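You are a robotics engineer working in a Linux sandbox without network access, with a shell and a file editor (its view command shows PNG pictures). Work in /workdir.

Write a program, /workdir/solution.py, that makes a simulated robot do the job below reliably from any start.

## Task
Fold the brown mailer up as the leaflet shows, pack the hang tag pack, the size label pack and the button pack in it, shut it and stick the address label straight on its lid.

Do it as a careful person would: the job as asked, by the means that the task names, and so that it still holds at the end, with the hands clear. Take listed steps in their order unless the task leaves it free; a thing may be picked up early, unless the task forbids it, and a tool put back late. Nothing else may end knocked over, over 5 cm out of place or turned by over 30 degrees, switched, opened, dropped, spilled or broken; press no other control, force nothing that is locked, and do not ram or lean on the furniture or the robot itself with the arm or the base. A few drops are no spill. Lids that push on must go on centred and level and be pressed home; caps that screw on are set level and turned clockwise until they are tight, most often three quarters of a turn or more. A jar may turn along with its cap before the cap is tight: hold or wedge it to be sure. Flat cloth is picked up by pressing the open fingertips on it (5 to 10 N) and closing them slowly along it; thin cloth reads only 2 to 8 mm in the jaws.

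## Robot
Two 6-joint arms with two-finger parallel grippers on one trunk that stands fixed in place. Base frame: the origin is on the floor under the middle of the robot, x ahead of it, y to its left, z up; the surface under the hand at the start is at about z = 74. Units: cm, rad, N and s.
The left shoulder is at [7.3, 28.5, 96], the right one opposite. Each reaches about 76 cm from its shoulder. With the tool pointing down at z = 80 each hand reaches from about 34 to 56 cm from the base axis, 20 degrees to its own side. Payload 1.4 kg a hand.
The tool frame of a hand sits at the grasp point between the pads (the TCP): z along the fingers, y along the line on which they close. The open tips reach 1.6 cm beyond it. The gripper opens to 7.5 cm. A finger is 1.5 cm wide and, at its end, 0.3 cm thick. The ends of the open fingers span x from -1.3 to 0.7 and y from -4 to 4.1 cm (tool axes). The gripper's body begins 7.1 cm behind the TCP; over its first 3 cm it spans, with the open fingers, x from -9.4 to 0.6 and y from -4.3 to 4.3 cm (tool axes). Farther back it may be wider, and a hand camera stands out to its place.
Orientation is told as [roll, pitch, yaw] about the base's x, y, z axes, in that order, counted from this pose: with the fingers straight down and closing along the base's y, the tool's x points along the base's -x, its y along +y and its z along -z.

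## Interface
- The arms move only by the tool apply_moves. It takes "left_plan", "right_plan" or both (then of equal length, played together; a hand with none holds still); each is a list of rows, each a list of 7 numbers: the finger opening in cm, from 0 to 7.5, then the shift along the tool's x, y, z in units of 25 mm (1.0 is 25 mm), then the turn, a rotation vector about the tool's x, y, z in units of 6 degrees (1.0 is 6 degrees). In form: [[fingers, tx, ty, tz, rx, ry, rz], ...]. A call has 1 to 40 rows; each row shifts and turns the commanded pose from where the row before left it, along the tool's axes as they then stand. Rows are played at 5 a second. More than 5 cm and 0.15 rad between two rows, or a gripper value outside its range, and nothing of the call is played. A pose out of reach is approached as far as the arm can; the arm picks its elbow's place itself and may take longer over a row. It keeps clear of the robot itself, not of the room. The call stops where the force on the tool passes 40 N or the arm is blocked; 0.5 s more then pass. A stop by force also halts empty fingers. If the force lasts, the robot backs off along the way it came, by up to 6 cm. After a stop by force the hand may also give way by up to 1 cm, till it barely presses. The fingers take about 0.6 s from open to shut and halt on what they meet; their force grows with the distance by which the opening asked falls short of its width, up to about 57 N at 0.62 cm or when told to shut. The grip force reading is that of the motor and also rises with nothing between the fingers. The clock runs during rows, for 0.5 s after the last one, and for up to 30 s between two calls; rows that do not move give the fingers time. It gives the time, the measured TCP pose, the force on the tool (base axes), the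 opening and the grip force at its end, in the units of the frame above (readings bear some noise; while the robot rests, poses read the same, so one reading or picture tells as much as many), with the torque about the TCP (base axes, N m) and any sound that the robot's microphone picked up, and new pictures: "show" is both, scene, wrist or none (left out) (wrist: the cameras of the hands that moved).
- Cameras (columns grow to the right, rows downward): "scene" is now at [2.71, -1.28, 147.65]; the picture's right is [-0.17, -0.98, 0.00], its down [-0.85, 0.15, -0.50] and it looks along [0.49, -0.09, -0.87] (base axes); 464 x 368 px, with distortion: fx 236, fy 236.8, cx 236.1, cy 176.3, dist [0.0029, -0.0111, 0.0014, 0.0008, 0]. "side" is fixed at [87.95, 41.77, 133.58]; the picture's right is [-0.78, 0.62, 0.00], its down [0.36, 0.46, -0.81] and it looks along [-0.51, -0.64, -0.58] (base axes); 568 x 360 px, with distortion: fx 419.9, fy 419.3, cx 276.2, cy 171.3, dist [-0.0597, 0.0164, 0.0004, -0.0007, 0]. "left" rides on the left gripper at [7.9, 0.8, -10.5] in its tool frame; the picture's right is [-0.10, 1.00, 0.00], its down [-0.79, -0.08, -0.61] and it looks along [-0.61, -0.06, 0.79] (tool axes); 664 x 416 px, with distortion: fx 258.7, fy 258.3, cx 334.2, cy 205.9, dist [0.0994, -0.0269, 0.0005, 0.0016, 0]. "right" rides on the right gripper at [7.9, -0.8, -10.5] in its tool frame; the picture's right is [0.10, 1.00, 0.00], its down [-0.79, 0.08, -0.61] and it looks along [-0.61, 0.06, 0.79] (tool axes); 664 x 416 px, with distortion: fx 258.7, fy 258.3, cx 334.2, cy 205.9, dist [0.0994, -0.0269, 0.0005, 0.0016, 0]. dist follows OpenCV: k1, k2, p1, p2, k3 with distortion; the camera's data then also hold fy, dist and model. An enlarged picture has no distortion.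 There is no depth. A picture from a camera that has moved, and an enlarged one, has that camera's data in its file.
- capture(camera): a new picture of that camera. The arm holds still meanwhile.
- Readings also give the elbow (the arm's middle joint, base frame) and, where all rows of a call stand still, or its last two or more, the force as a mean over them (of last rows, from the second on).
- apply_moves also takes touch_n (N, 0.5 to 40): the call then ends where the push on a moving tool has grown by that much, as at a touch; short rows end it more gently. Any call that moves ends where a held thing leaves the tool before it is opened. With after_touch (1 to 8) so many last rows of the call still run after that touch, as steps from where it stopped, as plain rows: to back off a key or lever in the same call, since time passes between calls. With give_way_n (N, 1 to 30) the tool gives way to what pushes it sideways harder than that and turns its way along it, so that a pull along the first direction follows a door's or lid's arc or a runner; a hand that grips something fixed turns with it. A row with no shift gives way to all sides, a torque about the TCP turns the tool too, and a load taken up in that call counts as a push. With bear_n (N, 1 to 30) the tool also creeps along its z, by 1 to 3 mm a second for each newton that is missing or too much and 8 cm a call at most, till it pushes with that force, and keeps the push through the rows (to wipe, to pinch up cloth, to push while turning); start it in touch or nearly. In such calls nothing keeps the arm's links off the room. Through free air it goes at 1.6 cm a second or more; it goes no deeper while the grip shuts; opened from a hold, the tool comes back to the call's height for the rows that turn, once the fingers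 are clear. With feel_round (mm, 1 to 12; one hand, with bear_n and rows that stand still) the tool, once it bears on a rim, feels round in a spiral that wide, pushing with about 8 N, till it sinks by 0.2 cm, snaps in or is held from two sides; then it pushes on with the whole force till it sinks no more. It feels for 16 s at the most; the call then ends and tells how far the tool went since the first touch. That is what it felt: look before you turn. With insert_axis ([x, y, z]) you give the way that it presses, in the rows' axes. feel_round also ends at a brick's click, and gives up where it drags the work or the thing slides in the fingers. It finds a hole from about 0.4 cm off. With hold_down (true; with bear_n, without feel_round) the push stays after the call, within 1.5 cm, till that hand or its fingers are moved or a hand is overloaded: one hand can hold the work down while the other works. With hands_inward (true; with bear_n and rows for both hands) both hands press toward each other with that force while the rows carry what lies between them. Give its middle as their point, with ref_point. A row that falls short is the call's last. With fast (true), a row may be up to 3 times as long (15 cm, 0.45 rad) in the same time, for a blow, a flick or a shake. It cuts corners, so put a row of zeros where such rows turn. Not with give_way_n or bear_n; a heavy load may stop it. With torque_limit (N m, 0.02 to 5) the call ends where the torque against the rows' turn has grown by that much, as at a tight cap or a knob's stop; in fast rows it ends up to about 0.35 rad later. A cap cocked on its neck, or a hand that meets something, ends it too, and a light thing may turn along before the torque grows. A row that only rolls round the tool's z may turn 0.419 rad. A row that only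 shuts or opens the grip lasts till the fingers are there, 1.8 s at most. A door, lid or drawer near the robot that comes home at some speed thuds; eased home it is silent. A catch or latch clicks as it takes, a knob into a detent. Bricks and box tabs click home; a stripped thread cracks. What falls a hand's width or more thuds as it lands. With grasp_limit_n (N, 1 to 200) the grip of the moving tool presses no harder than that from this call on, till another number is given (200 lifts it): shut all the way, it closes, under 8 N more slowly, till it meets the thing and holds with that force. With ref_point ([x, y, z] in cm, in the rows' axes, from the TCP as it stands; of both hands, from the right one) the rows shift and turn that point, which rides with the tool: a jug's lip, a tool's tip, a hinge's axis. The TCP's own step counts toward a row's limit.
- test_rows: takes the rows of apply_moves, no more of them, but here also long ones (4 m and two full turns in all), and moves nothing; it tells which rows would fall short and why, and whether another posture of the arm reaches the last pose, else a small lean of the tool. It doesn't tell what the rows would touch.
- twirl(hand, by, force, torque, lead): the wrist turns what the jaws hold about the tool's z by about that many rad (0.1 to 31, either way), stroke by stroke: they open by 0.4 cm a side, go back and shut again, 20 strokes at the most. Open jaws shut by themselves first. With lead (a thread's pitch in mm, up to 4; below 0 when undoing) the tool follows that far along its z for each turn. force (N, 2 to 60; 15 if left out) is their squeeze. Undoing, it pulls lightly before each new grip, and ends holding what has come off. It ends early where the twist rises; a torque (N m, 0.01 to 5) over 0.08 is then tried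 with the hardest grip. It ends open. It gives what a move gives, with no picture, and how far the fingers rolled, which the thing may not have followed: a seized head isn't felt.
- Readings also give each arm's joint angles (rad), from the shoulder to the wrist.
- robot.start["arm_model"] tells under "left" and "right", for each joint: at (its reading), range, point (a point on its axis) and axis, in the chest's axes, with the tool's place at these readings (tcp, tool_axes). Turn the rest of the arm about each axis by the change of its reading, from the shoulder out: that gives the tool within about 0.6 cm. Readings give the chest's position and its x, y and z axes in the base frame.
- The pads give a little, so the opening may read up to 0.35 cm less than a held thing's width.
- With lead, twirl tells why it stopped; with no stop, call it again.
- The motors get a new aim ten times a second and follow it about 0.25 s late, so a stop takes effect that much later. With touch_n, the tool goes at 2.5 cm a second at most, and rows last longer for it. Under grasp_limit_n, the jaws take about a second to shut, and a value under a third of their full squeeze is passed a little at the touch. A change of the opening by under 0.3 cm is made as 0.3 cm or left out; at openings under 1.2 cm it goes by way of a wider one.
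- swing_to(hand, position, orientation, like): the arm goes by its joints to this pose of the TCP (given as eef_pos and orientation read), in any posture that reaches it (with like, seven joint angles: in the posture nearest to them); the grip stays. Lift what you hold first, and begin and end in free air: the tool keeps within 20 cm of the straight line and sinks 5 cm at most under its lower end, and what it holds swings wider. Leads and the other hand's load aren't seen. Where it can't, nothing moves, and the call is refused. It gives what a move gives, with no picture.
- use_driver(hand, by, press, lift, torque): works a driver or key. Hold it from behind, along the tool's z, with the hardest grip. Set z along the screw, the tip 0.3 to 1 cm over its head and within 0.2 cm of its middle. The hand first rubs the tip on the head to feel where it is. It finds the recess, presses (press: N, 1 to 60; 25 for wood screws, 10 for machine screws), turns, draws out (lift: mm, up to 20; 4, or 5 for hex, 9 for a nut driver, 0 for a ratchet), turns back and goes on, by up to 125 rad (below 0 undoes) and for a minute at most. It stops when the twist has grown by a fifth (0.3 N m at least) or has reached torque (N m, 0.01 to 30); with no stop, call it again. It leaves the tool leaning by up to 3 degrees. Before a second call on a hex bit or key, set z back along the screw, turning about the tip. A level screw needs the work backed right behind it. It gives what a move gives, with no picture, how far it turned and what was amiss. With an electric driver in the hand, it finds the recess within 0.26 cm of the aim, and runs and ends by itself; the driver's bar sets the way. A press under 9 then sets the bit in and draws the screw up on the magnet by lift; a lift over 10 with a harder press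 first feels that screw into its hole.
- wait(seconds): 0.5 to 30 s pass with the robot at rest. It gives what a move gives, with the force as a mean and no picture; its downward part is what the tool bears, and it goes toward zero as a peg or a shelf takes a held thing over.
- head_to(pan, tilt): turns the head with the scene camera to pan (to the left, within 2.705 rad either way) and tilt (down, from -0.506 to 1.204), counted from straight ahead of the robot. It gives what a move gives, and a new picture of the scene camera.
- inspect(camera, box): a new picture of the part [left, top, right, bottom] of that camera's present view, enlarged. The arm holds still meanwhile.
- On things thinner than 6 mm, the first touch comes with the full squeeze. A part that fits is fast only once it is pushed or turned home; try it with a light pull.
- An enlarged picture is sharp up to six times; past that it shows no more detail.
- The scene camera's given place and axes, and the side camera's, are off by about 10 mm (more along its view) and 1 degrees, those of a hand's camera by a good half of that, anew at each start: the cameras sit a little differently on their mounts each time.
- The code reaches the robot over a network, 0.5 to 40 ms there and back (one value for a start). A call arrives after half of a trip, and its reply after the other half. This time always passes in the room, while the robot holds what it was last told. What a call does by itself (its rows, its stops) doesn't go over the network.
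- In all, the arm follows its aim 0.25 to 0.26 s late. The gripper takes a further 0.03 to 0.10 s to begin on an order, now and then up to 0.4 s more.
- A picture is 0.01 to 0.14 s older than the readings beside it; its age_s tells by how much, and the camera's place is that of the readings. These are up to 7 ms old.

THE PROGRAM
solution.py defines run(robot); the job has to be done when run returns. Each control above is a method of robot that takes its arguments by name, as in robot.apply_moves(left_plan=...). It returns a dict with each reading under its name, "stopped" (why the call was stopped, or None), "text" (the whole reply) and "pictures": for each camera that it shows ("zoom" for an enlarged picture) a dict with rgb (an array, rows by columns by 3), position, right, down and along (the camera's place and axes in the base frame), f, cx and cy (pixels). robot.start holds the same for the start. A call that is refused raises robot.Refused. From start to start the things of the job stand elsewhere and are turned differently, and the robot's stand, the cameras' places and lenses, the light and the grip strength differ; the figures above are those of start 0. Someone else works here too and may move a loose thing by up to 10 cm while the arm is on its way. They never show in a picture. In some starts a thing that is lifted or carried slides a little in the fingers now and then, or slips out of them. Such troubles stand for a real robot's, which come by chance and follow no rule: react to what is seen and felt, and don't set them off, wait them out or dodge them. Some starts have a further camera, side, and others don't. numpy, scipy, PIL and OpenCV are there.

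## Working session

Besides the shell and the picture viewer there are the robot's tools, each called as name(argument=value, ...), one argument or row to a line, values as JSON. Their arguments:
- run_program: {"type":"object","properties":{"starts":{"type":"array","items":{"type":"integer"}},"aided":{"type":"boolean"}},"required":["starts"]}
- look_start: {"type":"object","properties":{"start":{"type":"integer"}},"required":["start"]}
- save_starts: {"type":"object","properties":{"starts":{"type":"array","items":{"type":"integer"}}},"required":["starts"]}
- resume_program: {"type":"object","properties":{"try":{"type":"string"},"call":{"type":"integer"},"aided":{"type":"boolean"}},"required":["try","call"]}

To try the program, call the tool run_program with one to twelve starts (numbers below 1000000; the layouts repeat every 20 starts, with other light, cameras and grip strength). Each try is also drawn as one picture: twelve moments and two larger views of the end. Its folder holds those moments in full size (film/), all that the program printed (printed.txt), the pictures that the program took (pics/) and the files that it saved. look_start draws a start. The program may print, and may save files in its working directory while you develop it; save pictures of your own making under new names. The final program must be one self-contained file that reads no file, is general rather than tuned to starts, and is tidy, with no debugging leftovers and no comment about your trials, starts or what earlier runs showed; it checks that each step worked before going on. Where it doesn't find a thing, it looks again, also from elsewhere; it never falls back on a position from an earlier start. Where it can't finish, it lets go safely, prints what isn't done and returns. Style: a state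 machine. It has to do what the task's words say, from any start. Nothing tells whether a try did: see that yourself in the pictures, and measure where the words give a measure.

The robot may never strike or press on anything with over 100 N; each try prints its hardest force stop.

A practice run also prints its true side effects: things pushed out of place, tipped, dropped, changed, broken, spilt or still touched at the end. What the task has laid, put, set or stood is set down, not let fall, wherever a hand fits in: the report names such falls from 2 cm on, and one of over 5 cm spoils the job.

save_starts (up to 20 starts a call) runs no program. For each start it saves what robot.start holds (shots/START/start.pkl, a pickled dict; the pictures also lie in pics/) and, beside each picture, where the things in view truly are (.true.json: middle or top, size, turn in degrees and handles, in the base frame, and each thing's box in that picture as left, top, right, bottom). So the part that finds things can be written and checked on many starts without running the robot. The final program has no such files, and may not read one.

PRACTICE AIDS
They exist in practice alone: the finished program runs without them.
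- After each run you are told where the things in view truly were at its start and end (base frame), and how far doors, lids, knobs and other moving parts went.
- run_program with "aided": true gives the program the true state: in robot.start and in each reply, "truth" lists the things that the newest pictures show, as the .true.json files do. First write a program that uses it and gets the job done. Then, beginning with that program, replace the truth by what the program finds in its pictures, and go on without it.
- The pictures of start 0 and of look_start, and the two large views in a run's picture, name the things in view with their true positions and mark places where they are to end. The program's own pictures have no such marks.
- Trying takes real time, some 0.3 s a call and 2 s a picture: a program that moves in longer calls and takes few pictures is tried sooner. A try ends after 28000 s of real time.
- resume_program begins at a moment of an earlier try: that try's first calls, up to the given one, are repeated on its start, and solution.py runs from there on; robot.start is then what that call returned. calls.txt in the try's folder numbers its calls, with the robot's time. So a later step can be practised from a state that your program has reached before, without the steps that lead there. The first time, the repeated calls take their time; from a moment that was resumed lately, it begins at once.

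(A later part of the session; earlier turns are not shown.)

```bash
cd /workdir && cat p2_see.py p3_bench.py
```

```text
# ---------------------------------------------------------------- the mailer's shape

def both_sides(half):
    return half + [(u, -v) for u, v in half[::-1]]


def panel_table():
    """name: (parent, point on the crease, crease axis, outline), all on the flat blank."""
    notch = [(-11.85 + 1.05 * s, 1.05 * c) for c, s in map(cos_sin, (90, 60, 30, 0))]
    corner = [(26.0 + 2.45 * s, 4.8 + 2.45 * c) for c, s in map(cos_sin, (0, 22, 45, 68, 90))]
    panels = {
        "base": (None, (0, 0), (0, 1), both_sides([(-5.67, 8.83), (5.67, 8.83)])),
        "front": ("base", (-5.67, 0), (0, 1), both_sides(notch + [(-11.85, 8.5), (-5.67, 8.5)])),
        "back": ("base", (5.67, 0), (0, -1), both_sides([(5.67, 8.5), (11.97, 8.5)])),
        "lid": ("back", (11.97, 0), (0, -1), both_sides([(11.97, 7.66), (22.9, 7.66)])),
        "tuck": ("lid", (22.95, 0), (0, -1), both_sides([(22.95, 7.25)] + corner)),
    }
    ear = [(5.98, 8.5), (5.98, 13.4), (6.3, 13.65), (10.15, 13.65), (11.5, 11.3), (11.75, 8.5)]
    inner = [(5.35, 15.81), (5.1, 21.8), (4.05, 21.8), (3.9, 22.1), (2.1, 22.1), (1.9, 21.8)]
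    wing = [(12.15, 7.66), (12.4, 8.6), (12.8, 9.6), (13.5, 10.6), (15.0, 12.0), (16.7, 13.0), (20.3, 13.0), (22.25, 7.66)]
    for side, s in SIDE.items():
        for name, parent, crease, outline in (
                ("front ear", "front", 8.5, [(-u, v) for u, v in ear]),
                ("back ear", "back", 8.5, ear),
                ("outer", "base", 8.83, [(-5.8, 8.83), (-5.8, 15.1), (5.8, 15.1), (5.8, 8.83)]),
                ("top", side + " outer", 15.14, [(-5.4, 15.14), (-5.4, 15.81), (5.4, 15.81), (5.4, 15.14)]),
                ("inner", side + " top", 15.81, inner + [(-u, v) for u, v in inner[::-1]]),
                ("wing", "lid", 7.66, wing)):
            panels[f"{side} {name}"] = (parent, (0, s * crease), (s, 0), [(u, s * v) for u, v in outline])
    return panels


PANELS = panel_table()
CARD, WALL_TOP, LID_TOP = 0.3, 6.65, 6.4
GRID, GRID_ORIGIN = 20, vec(22, 30)      # cells per cm, and the base's middle, in maps of the flat blank


def panel_frames(folds):
    """Each panel's turn and shift from the flat blank to where the creases' angles put it."""
    frames = {"base": (np.eye(3), np.zeros(3))}
    for name, (parent, point, axis, _) in PANELS.items():
        if parent:
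            (R, t), pivot = frames[parent], vec(*point, CARD / 2)
            turn = rot(vec(*axis, 0) * np.radians(folds[name]))
            frames[name] = R @ turn, t + R @ (pivot - turn @ pivot)
    return frames


def outline_map():
    """Signed distance from the flat blank's outline, negative inside."""
    inside = np.zeros((60 * GRID, 60 * GRID), np.uint8)
    for *_, outline in PANELS.values():
        cv2.fillPoly(inside, [np.round((np.array(outline) + GRID_ORIGIN) * GRID).astype(np.int32)], 1)
    inside = cv2.morphologyEx(inside, cv2.MORPH_CLOSE, np.ones((7, 7)))
    signed = cv2.distanceTransform(1 - inside, cv2.DIST_L2, 5) - cv2.distanceTransform(inside, cv2.DIST_L2, 5)
    return cv2.GaussianBlur(signed / GRID, (0, 0), 1)


def filled(outline, spacing):
    """Points all over a panel."""
    corners = np.array(outline, np.float32)
    grid = np.mgrid[-12:29:spacing, -22:22.5:spacing].reshape(2, -1).T
    rim = [np.linspace(a, b, int(np.linalg.norm(b - a) / spacing) + 2) for a, b in zip(corners, np.roll(corners, 1, 0))]
    points = np.vstack(rim + [[p] for p in grid if cv2.pointPolygonTest(corners, tuple(p), False) > 0])
    return np.c_[points, np.full(len(points), CARD / 2)]


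OUTLINE = outline_map()
PANEL_POINTS = {name: filled(outline, 1.2) for name, (*_, outline) in PANELS.items()}


# ---------------------------------------------------------------- pictures

CARD_TINT = vec(0.43, 0.19)              # ln(R/B) and ln(R/G), over those of the table


def sample(image, xy):
    flat = xy.reshape(xy.shape[0], -1, 2).astype(np.float32)
    out = cv2.remap(image, flat[..., 0], flat[..., 1], cv2.INTER_LINEAR, borderMode=cv2.BORDER_REPLICATE)
    return out.reshape(xy.shape[:-1] + image.shape[2:])


class View:
    """A picture with its camera's pose, as brightness and tint relative to the table."""

    def __init__(self, picture, white=None):
        self.rgb = picture["rgb"]
        self.size = vec(self.rgb.shape[1], self.rgb.shape[0])
        self.p = vec(*picture["position"])
        self.R = Rotation.from_matrix(np.array([picture["right"], picture["down"], picture["along"]]).T).as_matrix()
        self.focal = vec(picture["f"], picture.get("fy", picture["f"]))
        self.middle = vec(picture["cx"], picture["cy"])
        self.lens = vec(*picture.get("dist", [0] * 5))
        log = np.log(cv2.GaussianBlur(self.rgb.astype(np.float32), (0, 0), 0.8) + 4)
        self.light = log.mean(-1)
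        tint = np.stack([log[..., 0] - log[..., 2], log[..., 0] - log[..., 1]], -1)
        self.white = self.table_tint(tint) if white is None else white
        self.tint = (tint - self.white).astype(np.float32)

    def table_tint(self, tint):
        spots = np.mgrid[30:60:0.5, -40:20:0.5, TABLE:TABLE + 1].reshape(3, -1).T
        pixels = self.pixels(spots[self.shows(spots)])
        light, tint = sample(self.light, pixels), sample(tint, pixels)
        tint = tint[light > np.percentile(light, 60)]
        return np.median(tint[tint[:, 0] < np.percentile(tint[:, 0], 10) + 0.15], 0)

    def pixels(self, points, pose=None):
        p, R = pose or (self.p, self.R)
        d = (points - p) @ R
        depth = np.maximum(d[..., 2], 1e-3)
        x, y = np.clip(d[..., 0] / depth, -1.6, 1.6), np.clip(d[..., 1] / depth, -1.2, 1.2)
        k1, k2, p1, p2, k3 = self.lens
        r = x * x + y * y
        gain = 1 + r * (k1 + r * (k2 + r * k3))
        bent = [x * gain + 2 * p1 * x * y + p2 * (r + 2 * x * x), y * gain + p1 * (r + 2 * y * y) + 2 * p2 * x * y]
        return np.stack(bent, -1) * self.focal + self.middle

    def shows(self, points, border=2):
        pixels = self.pixels(points)
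        return ((pixels > border) & (pixels < self.size - 1 - border)).all(-1) & ((points - self.p) @ self.R[:, 2] > 1)

    def rays(self, pixels):
        """Directions in the camera's own axes."""
        K = np.array([[self.focal[0], 0, self.middle[0]], [0, self.focal[1], self.middle[1]], [0, 0, 1]])
        flat = cv2.undistortPoints(np.asarray(pixels, float).reshape(-1, 1, 2), K, self.lens)[:, 0]
        return np.c_[flat, np.ones(len(flat))]

    def on_level(self, pixels, z):
        d = self.rays(pixels) @ self.R.T
        return self.p + d * ((z - self.p[2]) / np.minimum(d[:, 2], -0.02))[:, None]

    def brown(self):
        off = self.tint - CARD_TINT
        mask = ((off[..., 0] > -0.22) & (off[..., 0] < 0.25) & (abs(off[..., 1] - 0.42 * off[..., 0]) < 0.08)).astype(np.uint8)
        return cv2.morphologyEx(cv2.morphologyEx(mask, cv2.MORPH_OPEN, np.ones((3, 3))), cv2.MORPH_CLOSE, np.ones((3, 3)))

    def card_rim(self):
        """Rays to where the largest stretches of card end against the table."""
        count, labels, stats, _ = cv2.connectedComponentsWithStats(self.brown())
        if count < 2:
            return np.zeros((0, 3))
        area = stats[1:, cv2.CC_STAT_AREA]
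        mask = np.isin(labels, 1 + np.flatnonzero(area > 0.2 * area.max())).astype(np.uint8)
        rim = np.vstack([c[:, 0] for c in cv2.findContours(mask, cv2.RETR_EXTERNAL, cv2.CHAIN_APPROX_NONE)[0]])[::2].astype(float)
        soft = cv2.GaussianBlur(mask.astype(np.float32), (0, 0), 2)
        out = -np.stack([sample(cv2.Sobel(soft, -1, 1, 0), rim), sample(cv2.Sobel(soft, -1, 0, 1), rim)], -1)
        out /= np.linalg.norm(out, axis=1)[:, None] + 1e-9
        beyond = rim + 5 * out
        free = ((rim > 4) & (rim < self.size - 5)).all(1) & (sample(self.tint, beyond)[:, 0] < 0.15)
        free &= sample(self.light, beyond) > sample(self.light, rim - 6 * out) - 0.1
        return self.rays((rim + 0.5 * out)[free]) if free.any() else np.zeros((0, 3))


def rim_miss(rays, p, R, centre, yaw):
    """How far rays from a camera pass the outline of a flat blank (cm, as seen from about 20 cm)."""
    B = yawed(yaw)
    d, eye = rays @ R.T @ B, (p - centre) @ B
    drop = np.minimum(d[:, 2], -0.05)
    miss = [sample(OUTLINE, ((eye + d * ((z - eye[2]) / drop)[:, None])[:, :2] + GRID_ORIGIN) * GRID) for z in (0, CARD)]
    return np.minimum(*miss) * np.maximum(0.6, 20 * drop / -eye[2]) * np.sqrt(-drop / np.linalg.norm(d, axis=1))


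def finger_ends(g):
    """The two fingers' corners that stand out farthest in the hand camera's picture."""
    return np.array([(0.6, s * (g / 2 + 0.19), 1.6) for s in (1, -1)])


def find_finger_ends(views, guesses):
    """Where those corners are, in pictures whose background changes while the fingers stay."""
    red = np.percentile([v.rgb[..., 0] for v in views], 75, axis=0).astype(np.float32)
    found = []
    for x, y in np.round(guesses).astype(int):
        patch = cv2.resize(cv2.GaussianBlur(red[y - 25:y + 30, x - 30:x + 30], (0, 0), 0.5), None, fx=4, fy=4, interpolation=cv2.INTER_CUBIC)
        level = (np.percentile(patch, 4) + np.percentile(patch, 60)) / 2
        _, labels, stats, _ = cv2.connectedComponentsWithStats((patch < level).astype(np.uint8))
        rows, columns = np.nonzero(labels == 1 + stats[1:, cv2.CC_STAT_AREA].argmax())
        found.append((vec(columns[rows <= rows.min() + 6].mean(), rows.min() - 0.5) + 0.5) / 4 - 0.5 + (x - 30, y - 25))
    return np.array(found)


def mounted(mount, errors):
    """A hand camera's true place and axes in the tool frame."""
    return mount[0] + errors[15:18], rot(errors[18:21]) @ mount[1]


def fit_arm(arm, shots, mount, width, centre, yaw):
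    """An arm's errors from its camera's (view, joints) of the flat blank; also the share of rim that fits."""
    first = shots[0][0]
    ends = find_finger_ends([view for view, _ in shots], first.pixels(finger_ends(width), mount))
    rims = [(view.card_rim(), q) for view, q in shots]
    rims = [(rays, q) for rays, q in rims if len(rays) > 30]
    if len(rims) < 4:
        return arm.errors, 0.0

    def camera(q, errors):
        (p, R), (place, axes) = arm.true_pose(q, errors), mounted(mount, errors)
        return p + R @ place, R @ axes

    def linearised(errors):
        parts = [slopes(lambda x: 0.02 * (first.pixels(finger_ends(width), mounted(mount, x)) - ends).ravel(), errors, [1e-4] * 21)] * 600
        for rays, q in rims:
            parts.append(through_pose(lambda p, R: rim_miss(rays, p, R, centre, yaw), lambda x: camera(q, x), errors))
        return np.concatenate([e for e, _ in parts]), np.vstack([J for _, J in parts])

    errors = robust_fit(linearised, Arm.USUAL, Arm.SPREAD, [3, 3, 2, 2, 1, 1, 0.5, 0.5, 0.3, 0.3, 0.2, 0.2, 0.15, 0.15], 0.6)
    return errors, np.mean([np.mean(abs(rim_miss(rays, *camera(q, errors), centre, yaw)) < 0.2) for rays, q in rims])


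def search_blank(view):
    """The flat blank's rough place and turn in a head picture, and the share of it that shows."""
    cell, low = 0.5, vec(-15, -70)
    grid = np.mgrid[0:240, 0:280].transpose(1, 2, 0) * cell + low
    spots = np.dstack([grid, np.full(grid.shape[:2], TABLE)])
    seen = sample(view.brown().astype(np.float32), view.pixels(spots)) * view.shows(spots)
    patch = np.mgrid[-62:63, -62:63].transpose(1, 2, 0) * cell
    best = (-np.inf,)
    for yaw in range(-180, 180, 4):
        signed = sample(OUTLINE, (patch @ yawed(yaw)[:2, :2] + GRID_ORIGIN) * GRID)
        shape = np.where(signed < 0, 1.0, np.where(signed < 2, -1.0, 0.0)).astype(np.float32)
        score = cv2.matchTemplate(seen.astype(np.float32), shape, cv2.TM_CCORR) / (signed < 0).sum()
        at = np.unravel_index(score.argmax(), score.shape)
        best = max(best, (score.max(), yaw, *((vec(*at) + 62) * cell + low)))
    return vec(best[2], best[3], TABLE), float(best[1]), best[0]


def head_pose(view, errors):
    return view.p + view.R @ errors[:3], view.R @ rot(errors[3:])


def fit_blank(view, centre, yaw, with_head):
    """The flat blank's exact place and turn, a correction of the head camera, and the share of rim that fits."""
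    rays = view.card_rim()
    if len(rays) < 30:
        return centre, yaw, np.zeros(6), 0.0

    def camera(x):
        (p, R), B = head_pose(view, x[3:]), yawed(x[2])
        return (p - vec(x[0], x[1], TABLE)) @ B, B.T @ R

    def residual(p, R):
        return rim_miss(rays, p, R, np.zeros(3), 0.0)

    spread = np.r_[5, 5, 10, np.r_[[1.0] * 3, np.radians([1.0] * 3)] * (1 if with_head else 1e-3)]
    x = robust_fit(lambda x: through_pose(residual, camera, x), np.r_[centre[:2], yaw, np.zeros(6)], spread,
                   [2, 1, 1, 0.5, 0.3, 0.2, 0.15, 0.1, 0.1], 0.2)
    return vec(x[0], x[1], TABLE), x[2], x[3:], np.mean(abs(residual(*camera(x))) < 0.2)



# ---------------------------------------------------------------- packs, label and table

class Pack(NamedTuple):
    size: np.ndarray
    hue: float               # direction of its tint


PACKS = {"hang tag pack": Pack(vec(9, 4.5, 1.7), 55), "size label pack": Pack(vec(8, 4.5, 1.7), 9.5), "button pack": Pack(vec(7, 4.2, 1.7), -100)}
LABEL, FEEDER, FEEDER_BEHIND = vec(8, 6, 0), vec(11.8, 12, 7.5), 4.4


# ---------------------------------------------------------------- the bench

PARKED = {h: Stop(vec(25, 31 * s, TABLE + 26), down(180)) for h, s in SIDE.items()}
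LOOKOUT = {h: Stop(vec(29, 20 * s - 4, TABLE + 24), yawed(-58 * s) @ ahead(28) @ down(180), 7.5) for h, s in SIDE.items()}
# Looks at the flat blank that calibrate the left hand: tip x, y, z from the blank, lean ahead, lean inward, camera side.
CALIBRATION_LOOKS = [
    (-4, -2, 14, 15, 45, 240), (0, 4, 16, -20, 45, 240), (-6, -3, 10, 0, -5, 220), (0, 4, 10, 35, -15, 220),
    (0, 9, 12, 5, 45, 150), (-4, 6, 13, 40, 20, 130), (-7, 6, 13, 15, -10, 90), (10, 7, 11, 35, 15, 70),
    (3, 9, 15, 35, 10, 60), (-1, 9, 13, 0, 30, 50)]


def blank_gap(pose, points):
    """The least distance from the flat blank at (x, y, yaw) to these points."""
    local = (points - vec(*pose[:2], 0)) @ yawed(pose[2])
    return sample(OUTLINE, (local[:, :2] + GRID_ORIGIN) * GRID).min() if len(points) else np.inf


class Bench:
    """What is known of the things on the table, how they are found, and how the hands get about among them."""

    def __init__(self, robot):
        self.robot = robot
        self.hands = Hands(robot)
        self.white, self.mount, self.head_errors = {}, {}, np.zeros(6)
        self.centre, self.yaw = None, 0.0                # the mailer's frame
        self.folds = {name: 0.0 for name in PANELS}
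        self.packs = {}                                  # those on the table, by name: (centre, yaw)
        self.label = None                                # on the feeder: (centre, direction from the free end to the far one)
        self.table_front, self.wall, self.leaflet = 0.0, -100.0, np.zeros((0, 3))

    # ---- frames

    def world(self, point):
        return self.centre + np.asarray(point, float) @ yawed(self.yaw).T

    def local(self, point):
        return (point - self.centre) @ yawed(self.yaw)

    def at(self, point, R, g=None, part=TIP, push=FREE):
        """The stop that puts a part of the tool at a point, all in the mailer's frame."""
        B = yawed(self.yaw)
        return Stop(self.world(point) - B @ R @ part, B @ R, g, B @ push, part)

    def where(self, h, part=TIP):
        p, R = self.hands.pose(h)
        return self.local(p + R @ part)

    def frame(self, panel, folds):
        """A panel's turn and shift from the flat blank, with some creases at other angles than now."""
        return panel_frames({**self.folds, **folds})[panel]

    def work_place(self):
        """Where the hands reach every fold (x, y, yaw), as near as feeder, leaflet and the table's edges allow."""
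        if self.folds["back"] > 30:
            return vec(40.5, max(-4.5, self.wall + 37.5), 0)
        fixed = np.vstack([self.feeder_points(), self.leaflet])
        places = [vec(x, y, 0) for x in np.arange(max(31, self.table_front + 7), 42, 0.5) for y in np.arange(max(-9, self.wall + 37), 0, 0.5)]
        return min(places, key=lambda p: np.hypot(p[0] - 36, p[1] + 4) + 10 * max(0, 1.5 - blank_gap(p, fixed)))

    def off_place(self):
        """By how many times its tolerance the mailer is off the work place."""
        off = vec(*self.centre[:2], wrap(self.yaw)) - self.work_place()
        return np.abs(off / (1.0, 1.0, 2.5)).max()

    # ---- getting about

    def feeder_points(self):
        if self.label is None:
            return np.zeros((0, 3))
        centre, yaw = self.label
        feeder = block(centre + yawed(yaw) @ vec(FEEDER_BEHIND, 0, -FEEDER[2] / 2), yaw, FEEDER, 1.5)
        return np.vstack([feeder, block(centre, yaw, LABEL, 1.5)])

    def pack_points(self, but=None):
        return np.vstack([np.zeros((0, 3))] + [block(*place, PACKS[name].size, 1.2) for name, place in self.packs.items() if name != but])

    def obstacles(self, but=None):
        frames = panel_frames(self.folds)
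        mailer = [self.world(points @ frames[name][0].T + frames[name][1]) for name, points in PANEL_POINTS.items() if name != but]
        return cKDTree(np.vstack(mailer + [self.feeder_points(), self.pack_points(but)]))

    def clearance(self, h, postures, g, obstacles, tips=True, load=0.0):
        """The least room that a hand has in these postures; load is the radius of what it holds."""
        hands, least = self.hands, np.inf
        others, their_radii = hands.arm[OTHER[h]].spheres(hands.want[OTHER[h]], hands.opening[OTHER[h]])
        for q in postures:
            centres, radii = hands.arm[h].spheres(q, g, tips)
            if load:
                centres, radii = np.vstack([centres, hands.arm[h].true_pose(q)[0]]), np.r_[radii, load]
            x, y, z = centres.T
            gaps = [z - TABLE + 0.5, y - self.wall - 1, np.maximum(x - PLATFORM_FRONT, z - PLATFORM_TOP), obstacles.query(centres)[0] - 0.3,
                    (np.linalg.norm(centres[:, None] - others, axis=2) - their_radii).min(1) - 1]
            least = min(least, (np.min(gaps, 0) - radii).min())
        return least

    def room_at(self, h, stops, obstacles, tips=False):
        """The least room that a hand has at these stops, or far below zero where it doesn't reach one."""
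        hands = self.hands
        if not all(hands.reaches(h, stop, 0.1) for stop in stops):
            return -100.0
        return self.clearance(h, [hands.solve(h, stop.p, stop.R, hands.want[h]) for stop in stops], stops[0].g, obstacles, tips)

    def travel(self, h, stop, load=0.0):
        """Takes a hand through free air to a stop, by the simplest way that has room."""
        hands, arm, obstacles = self.hands, self.hands.arm[h], self.obstacles()
        g = hands.opening[h] if stop.g is None else stop.g
        start, end = hands.want[h], hands.solve(h, stop.p, stop.R, hands.want[h])
        if np.abs(end - start).max() < 0.01 and g == hands.opening[h]:
            return

        def shifted(q, *shift):
            p, R = arm.true_pose(q)
            return arm.solve(p + shift, R, q)[0]

        def routes():
            yield [end]
            aside = hands.solve(h, *PARKED[h][:2], start)
            for up, back, out in ((5, 0, 0), (10, 3, 0), (6, 6, 0), (6, 2, 8), (16, 5, 0), (10, 8, 10)):
                first, last = (shifted(q, -back, out * SIDE[h], up) for q in (start, end))
                yield from ([first, end], [last, end], [first, last, end], [first, aside, last, end])

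        def room(route):
            legs = [np.linspace(a, b, int(np.abs(b - a).max() / 0.1) + 3)[1:] for a, b in zip([start] + route, route)]
            return self.clearance(h, np.vstack(legs), max(g, hands.width(h)), obstacles, load=load)

        enough, best = min(2.0, room([start]) - 0.2, self.clearance(h, [end], max(g, hands.width(h)), obstacles, load=load) - 0.2), None
        for route in routes():
            found = room(route)
            if best is None or found > best[0] + 0.1:
                best = found, route
            if found >= enough:
                break
        hands.swing(h, best[1], g)
        if np.linalg.norm(hands.pose(h)[0] - stop.p) > 2.5:
            hands.resync(h)
            raise Trouble(f"the {h} hand was held back on its way")

    def move(self, h, stops, **how):
        return self.hands.move(**{h: stops}, **how)

    def park(self):
        for h in SIDE:
            self.travel(h, PARKED[h])

    # ---- looking

    def head_view(self, picture):
        view = View(picture, self.white.get("scene"))
        self.white["scene"] = view.white
        view.p, view.R = head_pose(view, self.head_errors)
        return view

    def overview(self):
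        self.hands.last = self.robot.head_to(pan=0.0, tilt=1.05)
        return self.head_view(self.hands.last["pictures"]["scene"])

    def close_up(self, overview, points, border=4):
        pixels = overview.pixels(np.asarray(points))
        low, high = pixels.min(0) - border, pixels.max(0) + border
        half = max((high - low) / overview.size).clip(1 / 6, 1) * overview.size / 2
        middle = np.clip((low + high) / 2, half, overview.size - half)
        box = [int(x) for x in np.r_[middle - half, middle + half]]
        return self.head_view(self.robot.inspect(camera="scene", box=box)["pictures"]["zoom"])

    def hand_view(self, h):
        self.hands.last = self.hands.rest(h, rows=1, show="wrist")
        view, (p, R) = View(self.hands.last["pictures"][h], self.white[h]), self.hands.pose(h)
        place, axes = mounted(self.mount[h], self.hands.arm[h].errors)
        view.p, view.R = p + R @ place, R @ axes
        return view

    def find_blank(self, with_head=False):
        overview = self.overview()
        self.centre, self.yaw, share = search_blank(overview)
        if share < 0.5:
            raise Trouble("the flat mailer is not in view")
        view = self.close_up(overview, self.world([(u, v, 0) for *_, outline in PANELS.values() for u, v in outline]))
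        self.centre, self.yaw, errors, share = fit_blank(view, self.centre, self.yaw, with_head)
        self.head_errors += errors
        return share

    def calibrate_hand(self, h):
        """Fits an arm's errors to what its camera sees of the flat blank; gives the share of the rim that fits."""
        hands, shots = self.hands, []
        middle = np.clip(self.centre, (35, -6, TABLE), (41, 1, TABLE))
        stops = [Stop(middle + vec(x, y * SIDE[h], z) - tool(h, *lean) @ TIP, tool(h, *lean), 7.5) for x, y, z, *lean in CALIBRATION_LOOKS]
        for stop in stops + [LOOKOUT[h]]:
            self.travel(h, stop)
            shots.append((hands.rest(h, show="wrist")["pictures"][h], hands.joints(h)))
        self.white[h] = np.median([View(picture).white for picture, _ in shots], 0)
        shots = [(View(picture, self.white[h]), q) for picture, q in shots]
        p, R = hands.reading(h)
        self.mount[h] = R.T @ (shots[-1][0].p - p), R.T @ shots[-1][0].R
        hands.arm[h].errors, share = fit_arm(hands.arm[h], shots, self.mount[h], hands.width(h), self.centre, self.yaw)
        self.travel(h, PARKED[h])
        return share

    def find_bounds(self):
        """The table's front edge, the wall at its right edge and the foot of the leaflet."""
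        self.table_front, self.wall, self.leaflet = table_bounds(self.overview())

    def find_packs(self, names):
        """Looks for these packs with the head, and for those that it misses with the right hand's camera."""
        self.park()
        overview = self.overview()
        for name in names:
            self.packs.pop(name, None)
            rough = search_pack(overview, name)
            found = rough and fit_pack(self.close_up(overview, block(*rough, (14, 14, 2))), name, *rough)
            if found:
                self.packs[name] = found
        for x, y, lean in ((27, -28, 0), (36, -24, 25), (30, -6, 15)):
            if missing := [name for name in names if name not in self.packs]:
                self.travel("right", Stop(vec(x, y, TABLE + 24), ahead(lean) @ down(180), 7.5))
                view = self.hand_view("right")
                for name in missing:
                    rough = search_pack(view, name)
                    if found := rough and fit_pack(view, name, *rough):
                        self.packs[name] = found

    def find_label(self):
        self.park()
        overview = self.overview()
        rough = search_label(overview)
        self.label = rough and fit_label(self.close_up(overview, block(*rough, (14, 14, 2))), *rough)
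        if self.label is None:
            self.travel("left", Stop(vec(38, 24, TABLE + 22), ahead(20) @ down(180), 7.5))
            view = self.hand_view("left")
            rough = search_label(view)
            self.label = rough and fit_label(view, *rough)
        if self.label is None:
            raise Trouble("the label is not in view")

    def look(self, *changed):
        """Measures the mailer's place and creases from three sides; the changed creases may stand at any angle."""
        for h in SIDE:
            self.travel(h, LOOKOUT[h])
        frames = panel_frames(self.folds)
        points = [self.world(frames[name][0] @ vec(u, v, 0) + frames[name][1]) for name, (*_, outline) in PANELS.items() for u, v in outline]
        views = [self.close_up(self.overview(), points, 10)] + [self.hand_view(h) for h in SIDE]
        self.centre, self.yaw, self.folds = track_mailer(views, self.centre, self.yaw, self.folds, changed)
```

```bash
cd /workdir && cat p4_fold.py
```

```text
# ---------------------------------------------------------------- folding

def moment(stiffness, angle, rest=-np.inf):
    """What a crease holds against being bent to an angle (N cm): it is a spring until it yields."""
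    return stiffness * np.clip(angle - rest, 0, 0.4 * angle + 9.6)


def sprung_back(angle):
    """Where a crease comes to rest after it was bent to an angle."""
    return 0.6 * (angle - 16)


class Folder(Bench):
    """The hands' work on the mailer. Each step leaves in self.folds what it expects the creases to be."""
    EASE = 100

    # ---- holding and letting go

    def press_on(self, h, spot, R, force):
        self.travel(h, self.at((*spot, 5), R, 0, CORNER))
        self.move(h, [self.at((*spot, z), R, 0, CORNER, -n * UP) for z, n in ((2, 0), (CARD, 0), (CARD, force))])

    def lift_off(self, h, up=8):
        p, R = self.hands.goal(h)
        self.move(h, [Stop(p, R), Stop(p + up * UP, R)])

    def pinch_wall(self, h, force=10):
        """Takes a finished side wall between the fingers and presses it on the table."""
        def astride(z, g, n=0):
            return self.at((1 - 0.7 * (z - 3), 8.5 * SIDE[h], z), ahead(35) @ down(180), g, TIP, -n * UP)

        self.travel(h, astride(10, 3.5))
        self.move(h, astride(3, 3.5))
        self.hands.rest(h, 0)
        self.move(h, astride(3, 0, force))

    def let_go(self, h, back=9):
        hands = self.hands
        p, R = hands.pose(h)
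        self.move(h, Stop(p, R))
        hands.rest(h, min(7.5, max(3.0, hands.width(h) + 1)), options=dict(grasp_limit_n=200))
        while back > 1 and not hands.reaches(h, Stop(p - back * R[:, 2], R)):
            back -= 1
        self.move(h, Stop(p - back * R[:, 2], R))

    def press_ridge(self, h):
        """Holds the box down with the fingertips astride the outer corner of a side wall."""
        s, R = SIDE[h], tool(h, 8, 55, 180)
        upper = vec(0, np.sign(R[2, 1]) * 0.65, 1.6)
        stops = [self.at((-1, s * (8.25 + out), WALL_TOP + up), R, 1.3, upper, n * vec(0, -0.12 * s, -1))
                 for up, out, n in ((4, 4, 0), (0.5, 2, 0), (0.4, -0.2, 0), (0, -0.2, 3), (0, 0, 16))]
        self.travel(h, stops[0])
        self.move(h, stops[1:])

    # ---- flaps that lie on the table

    def stroke(self, h, flap, choices, out, length, angle, most_lean):
        """One fingertip stands on the card behind a crease. The other closes on the flap's edge and takes it up as the hand leans back.

        choices are pairs of a point on the crease and a tool attitude. Gives the angle at which the flap is to come to rest.
        """
        hands, out, obstacles = self.hands, vec(*out, 0), self.obstacles(but=flap)
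        axis, press, inward = np.cross(out, UP), -12 * UP, -4 * out
        reach, height = length * vec(*cos_sin(angle))

        def heel(g):
            return vec(0.6, -np.sign(R[:, 1] @ out) * g / 2, 1.6)

        def stand(lean, g, push=FREE, up=0.0, asked=None):
            return self.at(foot + up * UP, rot(axis * np.radians(lean)) @ R, asked or g, heel(g), push)

        def footing():
            return vec(*self.where(h, heel(hands.width(h)))[:2], CARD)

        for most_lean, (crease, R) in product(range(most_lean, 24, -5), choices):
            foot = vec(*crease, CARD) - min(6.9 - reach, length + 0.3) * out
            if self.room_at(h, [stand(a, 6.5, press + inward) for a in (-4, most_lean / 2, most_lean)], obstacles) > 0.2:
                break
        else:
            raise Trouble("there is no room to raise the flap")
        self.travel(h, stand(-4.5, 7.5, up=height + 3))
        self.move(h, [stand(-4.5, 7.5, up=0.9), stand(-4.5, 7.5), stand(-4.5, 7.5, press)])
        foot = footing()
        behind = (vec(*crease, CARD) - foot) @ out
        if angle < 31:
            catching = zip(np.linspace(-4.5, -1, 9), np.linspace(0.3, 3, 9).clip(None, 1))
            self.move(h, [stand(a, 7.2, press + k * inward, asked=behind + 1) for a, k in catching], options=dict(grasp_limit_n=5))
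            if hands.width(h) < behind + 0.7 * length:
                angle = np.degrees(np.arccos(max(0, (hands.width(h) - behind) / length)))
        if angle < 31:
            def leaning(lean):
                c, s = cos_sin(lean)
                g = base * c + np.sqrt(max(1, length ** 2 - (base * s + height) ** 2))
                return stand(lean, g, press + inward, asked=g - 1.5)

            base, peak = hands.width(h) - reach, angle + most_lean
            lean = min(most_lean, sprung_back(peak) + self.EASE - angle)
            self.move(h, [leaning(a) for a in np.r_[np.linspace(0, most_lean, most_lean // 8 + 2)[1:], most_lean, np.linspace(most_lean, lean, 4)[1:]]], turn=8.2)
        else:
            top = min(most_lean, 45, np.degrees(np.arcsin(min(1, (length - 1.5) / max(behind, 0.1)))))
            peak = min(168, 90 + top + np.degrees(np.arcsin(min(1, behind * cos_sin(top)[0] / length))))
            stops = []
            for a in np.linspace(angle, peak, int(abs(peak - angle) / 8) + 2):
                lean = np.interp(a, [angle, 130, 150, 170], [0, top, top, top - 15 * (behind > length - 0.3)])
                c, s = cos_sin(a - lean)
                span = behind * cos_sin(lean)[0] + length * c if c > 0 else behind * cos_sin(a)[1] / s
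                stops.append(stand(lean, np.clip(span + 0.25, 1.25, 7.5), press + inward * 0.75 * (a > 90)))
            self.move(h, stops + stops[-1:] * 2, turn=8.2, options=dict(grasp_limit_n=16))
        foot = footing()
        self.move(h, [stand(lean, g, press) for g in np.linspace(hands.width(h), 7.5, 4)[[1, 2, 3, 3]]], options=dict(grasp_limit_n=200))
        foot = footing()
        self.move(h, [stand(lean, 7.5), stand(lean, 7.5, up=1.5), stand(lean / 2, 7.5, up=length + 2.5)], turn=8.2)
        return max(angle, sprung_back(peak))

    def crease_inner_wall(self, h):
        s, top = SIDE[h], self.folds[h + " top"]
        choices = [((-1, 15.45 * s), ahead(forward) @ down(180)) for forward in (8, 0, 15)]
        self.folds[h + " inner"] = self.stroke(h, h + " inner", choices, (0, s), 6.3, top + self.folds[h + " inner"], 55) - top

    def fold_back_ear(self, side):
        name, s = side + " back ear", SIDE[side]
        choices = [((8.3, 8.5 * s), ahead(forward) @ down(180)) for forward in (15, 22)]
        self.folds[name] = self.stroke("right", name, choices, (0, s), 5.15, self.folds[name], 50 if self.folds[name] < 31 else 40)

    def raise_front(self):
        choices = [((-5.67, v), leftward(skew) @ down(270)) for skew in (25, 12, 0) for v in (-3.5, 3.5)]
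        self.folds["front"] = self.stroke("right", "front", choices, (-1, 0), 6.18, self.folds["front"], 50)

    # ---- flaps that stand

    def set_front(self):
        """Pushes the front wall over with the back of a shut finger until its ears give, so that it stays upright."""
        def pushing(angle, load, off=(0, 0, 0)):
            Q, t = self.frame("front", {"front": angle})
            outward, normal = -Q[:, 0], Q[:, 2]
            R = ahead(np.interp(angle, [80, 120], [20, 0])) @ leftward(20) @ down(270)
            s = np.sign(R[:, 1] @ (normal - outward))
            flank = R @ vec(0, -s * 0.19, 0.98)
            flank = unit(flank * (1, 0, 1))
            tip = Q @ vec(-11.85, -4, 0) + t + 1.2 * (flank if flank @ normal < 0 else -outward)
            return self.at(tip + off, R, 0, vec(0, s * 0.22, 1.6), load * moment(0.374, angle) / (5 if angle > 70 else 6.18) * normal)

        start = self.folds["front"]
        self.press_on("left", (3, 6), tool("left", 20, 30, 130), 15)
        self.travel("right", pushing(start, 0, (-2, 0, 4)))
        way = [pushing(start, 0, (-1.5, 0, 0)), pushing(start, 0)] + [pushing(a, 1) for a in (78, 90, 105, 120, 133) if a > start]
        self.move("right", way + [pushing(136 + 2 * load, load) for load in (1.5, 2, 2, 2.5, 2.5, 3, 3, 3.2, 3.2, 3.2)])
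        self.move("right", [pushing(*x) for x in ((138, 2), (133, 1), (120, 0.7), (100, 0.4), (80, 0), (70, 0), (70, 0, (0, 0, 5)))])
        self.folds.update({"front": 84, "left front ear": -8, "right front ear": -8})
        self.lift_off("left")

    def fold_front_ear(self, h):
        """Pinches the ear from above and turns it right round."""
        hands, s, name = self.hands, SIDE[h], h + " front ear"

        def pinching(angle, g=None, up=0.0):
            Q, t = self.frame(name, {name: angle})
            z, x = Q[:, 0], -s * Q[:, 1]
            return self.at(Q @ vec(-9.07 - up, 12.2 * s, CARD / 2) + t, np.c_[x, np.cross(z, x), z], g, CORNER)

        self.press_on(OTHER[h], (1, -13 * s), tool(OTHER[h], 10, 25, 180), 15)
        start = first = self.folds[name]
        while first < start + 45 and not hands.reaches(h, pinching(first), 0.04):
            first += 2
        R = pinching(first).R
        above, astride = (Stop(stop.p + (stop.R - R) @ CORNER, R, 4) for stop in (pinching(start, up=6), pinching(start)))
        self.travel(h, above)
        self.move(h, [astride, pinching(first, 3), pinching(first + 3, 0)])
        hands.rest(h, 0)
        self.move(h, [pinching(a) for a in [*np.arange(first + 10, 166, 12), 166, 166, *np.linspace(166, 88, 7)]])
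        hands.rest(h, 2.5, rows=1)
        self.move(h, pinching(88, 2.5, 7))
        self.folds[name] = 86
        self.lift_off(OTHER[h])

    def crease_outer_wall(self, h):
        """Pinches the raised inner wall and takes the outer wall up by it."""
        hands, s = self.hands, SIDE[h]
        start, top, rest = self.folds[h + " outer"], self.folds[h + " top"], self.folds[h + " inner"]
        steep = max(top + rest, 55 - start)

        def pinching(outer, inner, g=None, up=0.0, load=0):
            folds = {h + " outer": outer, h + " inner": inner - top}
            (Q, t), R = self.frame(h + " inner", folds), leftward(-s * (90 - outer - inner)) @ ahead(15) @ down(180)
            push = load * moment(0.255, outer, start) / 6.5 * self.frame(h + " outer", folds)[0][:, 2]
            return self.at(Q @ vec(0, 19.4 * s, CARD / 2) + t - up * R[:, 2], R, g, CORNER, push)

        self.press_on(OTHER[h], (0, -3 * s), tool(OTHER[h], 10, 32, 180), 15)
        stop, R = pinching(start, top + rest), pinching(start, steep).R
        astride = Stop(stop.p + (stop.R - R) @ CORNER, R, 4)
        self.travel(h, Stop(astride.p - 5 * R[:, 2], R, 4))
        self.move(h, [astride, pinching(start, steep, 3), pinching(start, steep, 0)])
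        hands.rest(h, 0)
        self.move(h, [pinching(a, np.interp(a, [40, 90], [steep, 25]), load=1) for a in [*np.arange(start + 10, 90, 10), 90, 90]])
        self.move(h, [pinching(*x) for x in ((75, 28), (60, 32), (46, 36))])
        hands.rest(h, 3, rows=1)
        self.move(h, pinching(46, 36, 3, 7))
        self.folds[h + " outer"] = 42
        self.lift_off(OTHER[h])

    def hold_back_up(self):
        """Cranks the back wall up by its ears, hand over hand; the left hand then keeps it up and the box down.

        While both hands have an ear they take the mailer farther out, where the side walls can be pressed.
        """
        hands = self.hands

        def take_ear(h):
            name = h + " back ear"
            riding = self.frame(name, {name: 90})[0].T @ ahead(3) @ down(180)

            def pinching(angle, g=None, back=0.0, press=0.0, ear=self.folds[name]):
                Q, t = self.frame(name, {"back": angle, name: ear})
                return self.at(Q @ (vec(8.45, 11.15 * SIDE[h], CARD / 2) - back * riding[:, 2]) + t, Q @ riding, g, TIP, -press * UP)

            self.travel(h, pinching(self.folds["back"], 4, 7))
            self.move(h, pinching(self.folds["back"], 4))
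            hands.rest(h, 0, rows=1)
            return pinching

        right = None
        if self.folds["back"] < 36:
            right = take_ear("right")
            self.move("right", [right(a, press=1.5) for a in np.linspace(self.folds["back"], 46, 7)])
            self.folds["back"] = 46
        left = take_ear("left")
        if right:
            self.centre, self.yaw = vec(*self.work_place()[:2] - (1, 0), TABLE), 0.0
            hands.move(step=1, turn=3, left=[left(46, press=1)] * 2, right=[right(46, press=1)] * 2)
            self.move("right", right(46, 0))
            hands.rest("right", 3, rows=1)
            self.move("right", right(46, 3, 8))
            self.travel("right", PARKED["right"])
        held = left(86, press=8, ear=90)
        tip, edge = yawed(self.yaw) @ leftward(2.5) @ yawed(-self.yaw), self.world((0, 8.83, 0.1))
        self.move("left", [left(a, press=2) for a in np.linspace(self.folds["back"], 86, 7)]
                  + [held, held._replace(p=edge + tip @ (held.p - edge), R=tip @ held.R)])
        self.folds["back"] = 86

    def roll_wall(self, h):
        """One fingertip rolls the inner wall over the ears while the other backs the outer wall; then the palm presses the tabs home."""
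        hands, s, forward = self.hands, SIDE[h], ahead(46) @ down(180)
        outer0, top0, inner0 = (self.folds[f"{h} {name}"] for name in ("outer", "top", "inner"))

        def rolling(outer, top, inner, radius, gap=0.2, off=0.0, load=1):
            outer, top, inner = max(outer, outer0), max(top, top0), max(inner, inner0)
            folds = {h + " outer": outer, h + " top": top, h + " inner": inner}
            (Q, t), (P, c) = self.frame(h + " inner", folds), self.frame(h + " outer", folds)
            lead = Q @ vec(2.7, s * (15.81 + radius), 0) + t
            across = lead - (P @ vec(2.7, s * 13.13, -gap) + c)
            lean = np.clip(np.degrees(np.arctan2(across[2], -s * across[1])), 0, np.interp(outer, [45, 85], [38, 56]))
            g = np.clip(np.hypot(across[1], max(across[2], 0)), 1.3, 5)
            on_inner = moment(0.24, inner, inner0 - 3) / radius
            on_outer = max(0, 0.255 * (outer - outer0) - on_inner * (radius + 7 * cos_sin(top + inner)[0])) / 4.3 * (outer > 85)
            push = load * (on_inner * Q[:, 2] + on_outer * P[:, 2])
            push[0] = 0.2 * abs(push[1])
            return self.at(lead - off * Q[:, 2], leftward(-s * lean) @ forward, g, vec(0.3, -s * g / 2, 1.6), push)

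        def astride(z, g, force=0, v=8.5, u=2.7):
            return self.at((u, s * v, z), forward, g, TIP, -force * UP)._replace(part=PALM)

        clear = rolling(0, 0, 0, 2.4, off=2.8, load=0)
        self.travel(h, clear._replace(p=clear.p + yawed(self.yaw) @ vec(-3, 3 * s, 7)))
        self.move(h, [clear._replace(p=clear.p + yawed(self.yaw) @ vec(-2, 2.5 * s, 1)), clear, rolling(0, 0, 0, 2.4, load=0)])
        self.move(h, [rolling(*x) for x in ((55, 3, inner0 + 3, 2.4), (70, 6, inner0 + 10, 2.5), (85, 8, 60, 2.6), (88, 10, 74, 2.7), (89, 12, 88, 2.8))])
        self.move(h, [rolling(*x, gap=0.1) for x in ((89, 12, 105, 2.9), (89, 12, 122, 3), (89, 20, 132, 3.2))])
        self.move(h, [astride(z, g, n, 9.1 - g / 2) for z, g, n in ((3.6, 2, 0), (3.1, 1.6, 0), (2.7, 1.3, 0), (2.2, 1.3, 8))])
        self.move(h, [astride(1.9, 1.3, 12)] * 2)
        self.folds.update({h + " outer": 90, h + " top": 85, h + " inner": 95})
        self.seat_tabs(h)
        p, R = hands.pose(h)
        self.move(h, [Stop(p, R, 1.3, -3 * UP, PALM), astride(2.7, 1.3)], options=dict(grasp_limit_n=200))
        self.move(h, [astride(2.7, 3)] * 2 + [astride(10, 3, u=-4.3)])

    def seat_tabs(self, h):
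        """With the palm on the wall's top, the fingers bring the tabs over their slots and let them be pressed in, until they click."""
        hands = self.hands

        def press(force, g, limit):
            self.move(h, [Stop(*hands.pose(h), g, -force * UP, PALM)] * 3, options=dict(grasp_limit_n=limit))

        hands.clicks = 0
        press(24, 1.3, 200)
        for force in (27, 29, 32, 32):
            if hands.clicks >= 2:
                break
            for step in ((10, 1.3, 200), (10, 0, 25), (force, 0, 25), (force, 1.3, 200)):
                press(*step)
        press(27, 1.3, 200)

    # ---- the lid

    def crease_wings(self):
        """Both hands pinch the lid's wings and turn them in, one after the other."""
        c, s = cos_sin(48)

        def pinching(h, angle, g=None, back=0.0, turn=0.0):
            z, x = vec(-c, -SIDE[h] * s, 0), vec(-s, SIDE[h] * c, 0)
            Q, t = self.frame(h + " wing", {h + " wing": angle})
            R = Q @ leftward(SIDE[h] * turn) @ np.c_[x, np.cross(z, x), z]
            return self.at(Q @ (vec(19.37, SIDE[h] * 11.56, CARD / 2) - back * z) + t, R, g)

        def both(angles, *how):
            self.hands.move(**{h: [pinching(h, a, *how) for a in angles[h]] for h in SIDE})

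        start, rest = {h: self.folds[h + " wing"] for h in SIDE}, sprung_back(120)
        for h in SIDE:
            self.travel(h, pinching(h, start[h], 4, 5, 12))
        both({h: [start[h]] for h in SIDE}, 4)
        both({h: [start[h]] * 4 for h in SIDE}, 0)
        both({"left": np.linspace(start["left"], 90, 11).clip(None, 30), "right": np.linspace(start["right"], 132, 11).clip(None, 120)})
        both({"left": [30] * 6, "right": np.linspace(120, 50, 6)})
        both({"left": np.linspace(36, 132, 9).clip(None, 120), "right": [50] * 9})
        both({"left": np.linspace(120, rest, 5), "right": np.linspace(50, rest, 5)})
        both({h: [rest] * 2 for h in SIDE}, 2.5)
        both({h: [rest] for h in SIDE}, 2.5, 6)
        self.folds.update({h + " wing": rest for h in SIDE})

    def flatten_wings(self):
        """With one finger behind the lid, each hand wipes its wing round and pinches it flat, so that it stays square."""
        Q, t = self.frame("lid", {"back": 88})

        def wiping(h, angle, slack, load=1.0, out=0.0, up=0.0, radius=4.2):
            rest = self.folds[h + " wing"]
            c, s = cos_sin(rest if angle is None else angle)
            depth = radius * s - CARD / 2 * c + CARD / 2
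            g = np.clip(depth + slack, 0, 7.5)
            point = Q @ vec(18.97 + up, SIDE[h] * (7.66 + radius * c + CARD / 2 * s + out), depth - max(g, 0.6) / 2) + t
            push = load * moment(0.22, angle or 0, rest) / radius * s
            return self.at(point, tool(h, 5 + 2 * up, 55, 90), g, vec(-0.55, 0, 1.6), vec(0, -SIDE[h] * push, 0))

        def both(steps, **how):
            self.hands.move(**{h: [wiping(h, *step) for step in steps] for h in SIDE}, **how)

        for h in SIDE:
            self.travel(h, wiping(h, None, 2.5, 0, 5, 4))
        both([(None, 2.5, 0, 2.5), (None, 2.5, 0)])
        both([step for step in ((75, 2.3), (90, 2), (105, 1.8), (118, 1.5), (130, 1.1), (140, 0.7)) if step[0] > self.folds["left wing"]])
        both([(150, 0.3, 0.7), (160, 0, 0.3), (170, -2, 0)], options=dict(grasp_limit_n=15))
        both([(172, -2, 0)] * 6)
        both([(164, 0.3, 0), (152, 0.6, 0.3), (138, 0.9, 0.3), (125, 1.2, 0, 0, 0, 5), (115, 1.2, 0, 1, 0, 6.6)], options=dict(grasp_limit_n=200))
        both([(90, 1.2, 0, 3, 0, 6.2), (90, 1.2, 0, 6, 3, 6.2)])
        self.folds.update({h + " wing": 90 for h in SIDE})

    def crease_tuck(self):
        """Pinches the tuck flap from above and bends it forward."""
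        hands, lid0, tuck0 = self.hands, self.folds["lid"], self.folds["tuck"]

        def pinching(lid, tuck, lean, g=0.0, off=-CARD / 2, up=0.0):
            Q, t = self.frame("tuck", {"lid": lid, "tuck": max(tuck, tuck0)})
            R = ahead(lean) @ down(270)
            return self.at(Q @ vec(26.85 + up, 0, -off) + t, R, g, vec(0, np.sign(R[0, 1]) * g / 2, 1.6))

        top = 85
        while top > 60 and not hands.reaches("right", pinching(-15, top, top - 15), 0.06):
            top -= 3
        self.press_ridge("left")
        self.travel("right", pinching(lid0, 0, 35, 4, 2, 4))
        self.move("right", [pinching(lid0, *x) for x in ((0, 30, 4, 1.8), (8, 28, 2.5, 0.6), (16, 26, 1.2, 0.2), (25, 25))])
        hands.rest("right", 0)
        bends = (-5, 36), (-9, 47), (-13, 58), (-15, top), (-15, top), (-9, 55), (-3, 45), (0, 36)
        self.move("right", [pinching(lid, tuck, lid + tuck) for lid, tuck in bends])
        self.move("right", [pinching(0, 36, 36, 4, 1.85, up) for up in (0, 0, 3)])
        self.folds["tuck"] = 33
        self.lift_off("left")

    def shut_lid(self):
        """The front fingertip curls the tuck flap in and draws the lid down; the rear one lands on the lid and presses it home."""
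        g, radius, v = 5.4, 3.7, 1.5
        lid0, tuck0 = self.folds["lid"], self.folds["tuck"]
        rear = vec(0, np.sign(down(270)[0, 1]) * g / 2, 1.6)

        def touches(lid, tuck, clear=0.0, off=0.0, up=0.0):
            """Where the front fingertip is on the flap, and how far from its crease the rear one is on the lid."""
            folds = {"back": 90, "lid": lid, "tuck": tuck}
            (Q, t), (L, e) = self.frame("tuck", folds), self.frame("lid", folds)
            front = Q @ vec(22.95 + radius + up, v, -off) + t
            along, _, depth = L.T @ (front - e)
            along -= np.sqrt(max(0, g * g - (depth + clear) ** 2))
            return front, L @ vec(along, v, -clear) + e, along - 11.97, Q, L

        def curling(lid, tuck, clear=0.0, lean=None, load=1, off=0.0, up=0.0):
            front, back, lever, Q, L = touches(lid, tuck, clear, off, up)
            (c, s), on_tuck = cos_sin(tuck), moment(0.33, tuck, tuck0) / radius
            lacking = moment(0.65, lid, lid0) - on_tuck * (radius + 11 * c)
            push = on_tuck * Q[:, 2] + (lacking / max(11 * s, 5) * Q[:, 0] if clear else lacking / lever * L[:, 2])
            lean = np.degrees(np.arctan2(*(back - front)[[2, 0]])) if lean is None else lean
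            return self.at(front, ahead(lean) @ down(270), g, rear * (1, -1, 1), load * push)

        def pressing(lid, load=1.0, lean=-4, off=0.0):
            lever, (L, e) = touches(69, 111)[2], self.frame("lid", {"back": 90, "lid": lid})
            return self.at(L @ vec(11.97 + lever, v, -off) + e, ahead(lean) @ down(270), g, rear, load * moment(0.65, lid, lid0) / lever * L[:, 2])

        self.press_ridge("left")
        self.travel("right", curling(lid0, tuck0, 1, 30, 0, 2, 2.5))
        self.move("right", [curling(lid0, tuck0, 1, 28, 0, 1.5), curling(lid0, tuck0, 1, 24, 0, 0.2)])
        self.move("right", [curling(max(lid, lid0), max(tuck, tuck0 + more), 1, lean) for lid, tuck, more, lean in ((14, 45, 8, 20), (28, 55, 14, 16), (36, 65, 18, 14))])
        self.move("right", [curling(*x) for x in ((40, 80, 1.2), (42, 92, 1), (43, 102, 0.7), (45, 107), (45, 108), (45, 108))])
        self.move("right", [curling(*x) for x in ((52, 114), (58, 114), (58, 114), (64, 113), (69, 111), (69, 111))])
        self.move("right", [pressing(*x) for x in ((71, 1, 20), (73, 1, 8), (75,), (82, 1.5), (82, 1.5), (89, 1.8), (89, 1.8), (92, 2.7), (92, 2.7), (92, 2.7))])
        self.move("right", [pressing(90, 0), pressing(88, 0, off=3), pressing(88, 0, off=8)])
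        self.folds.update({"lid": 91, "tuck": 88})
        self.lift_off("left")
```

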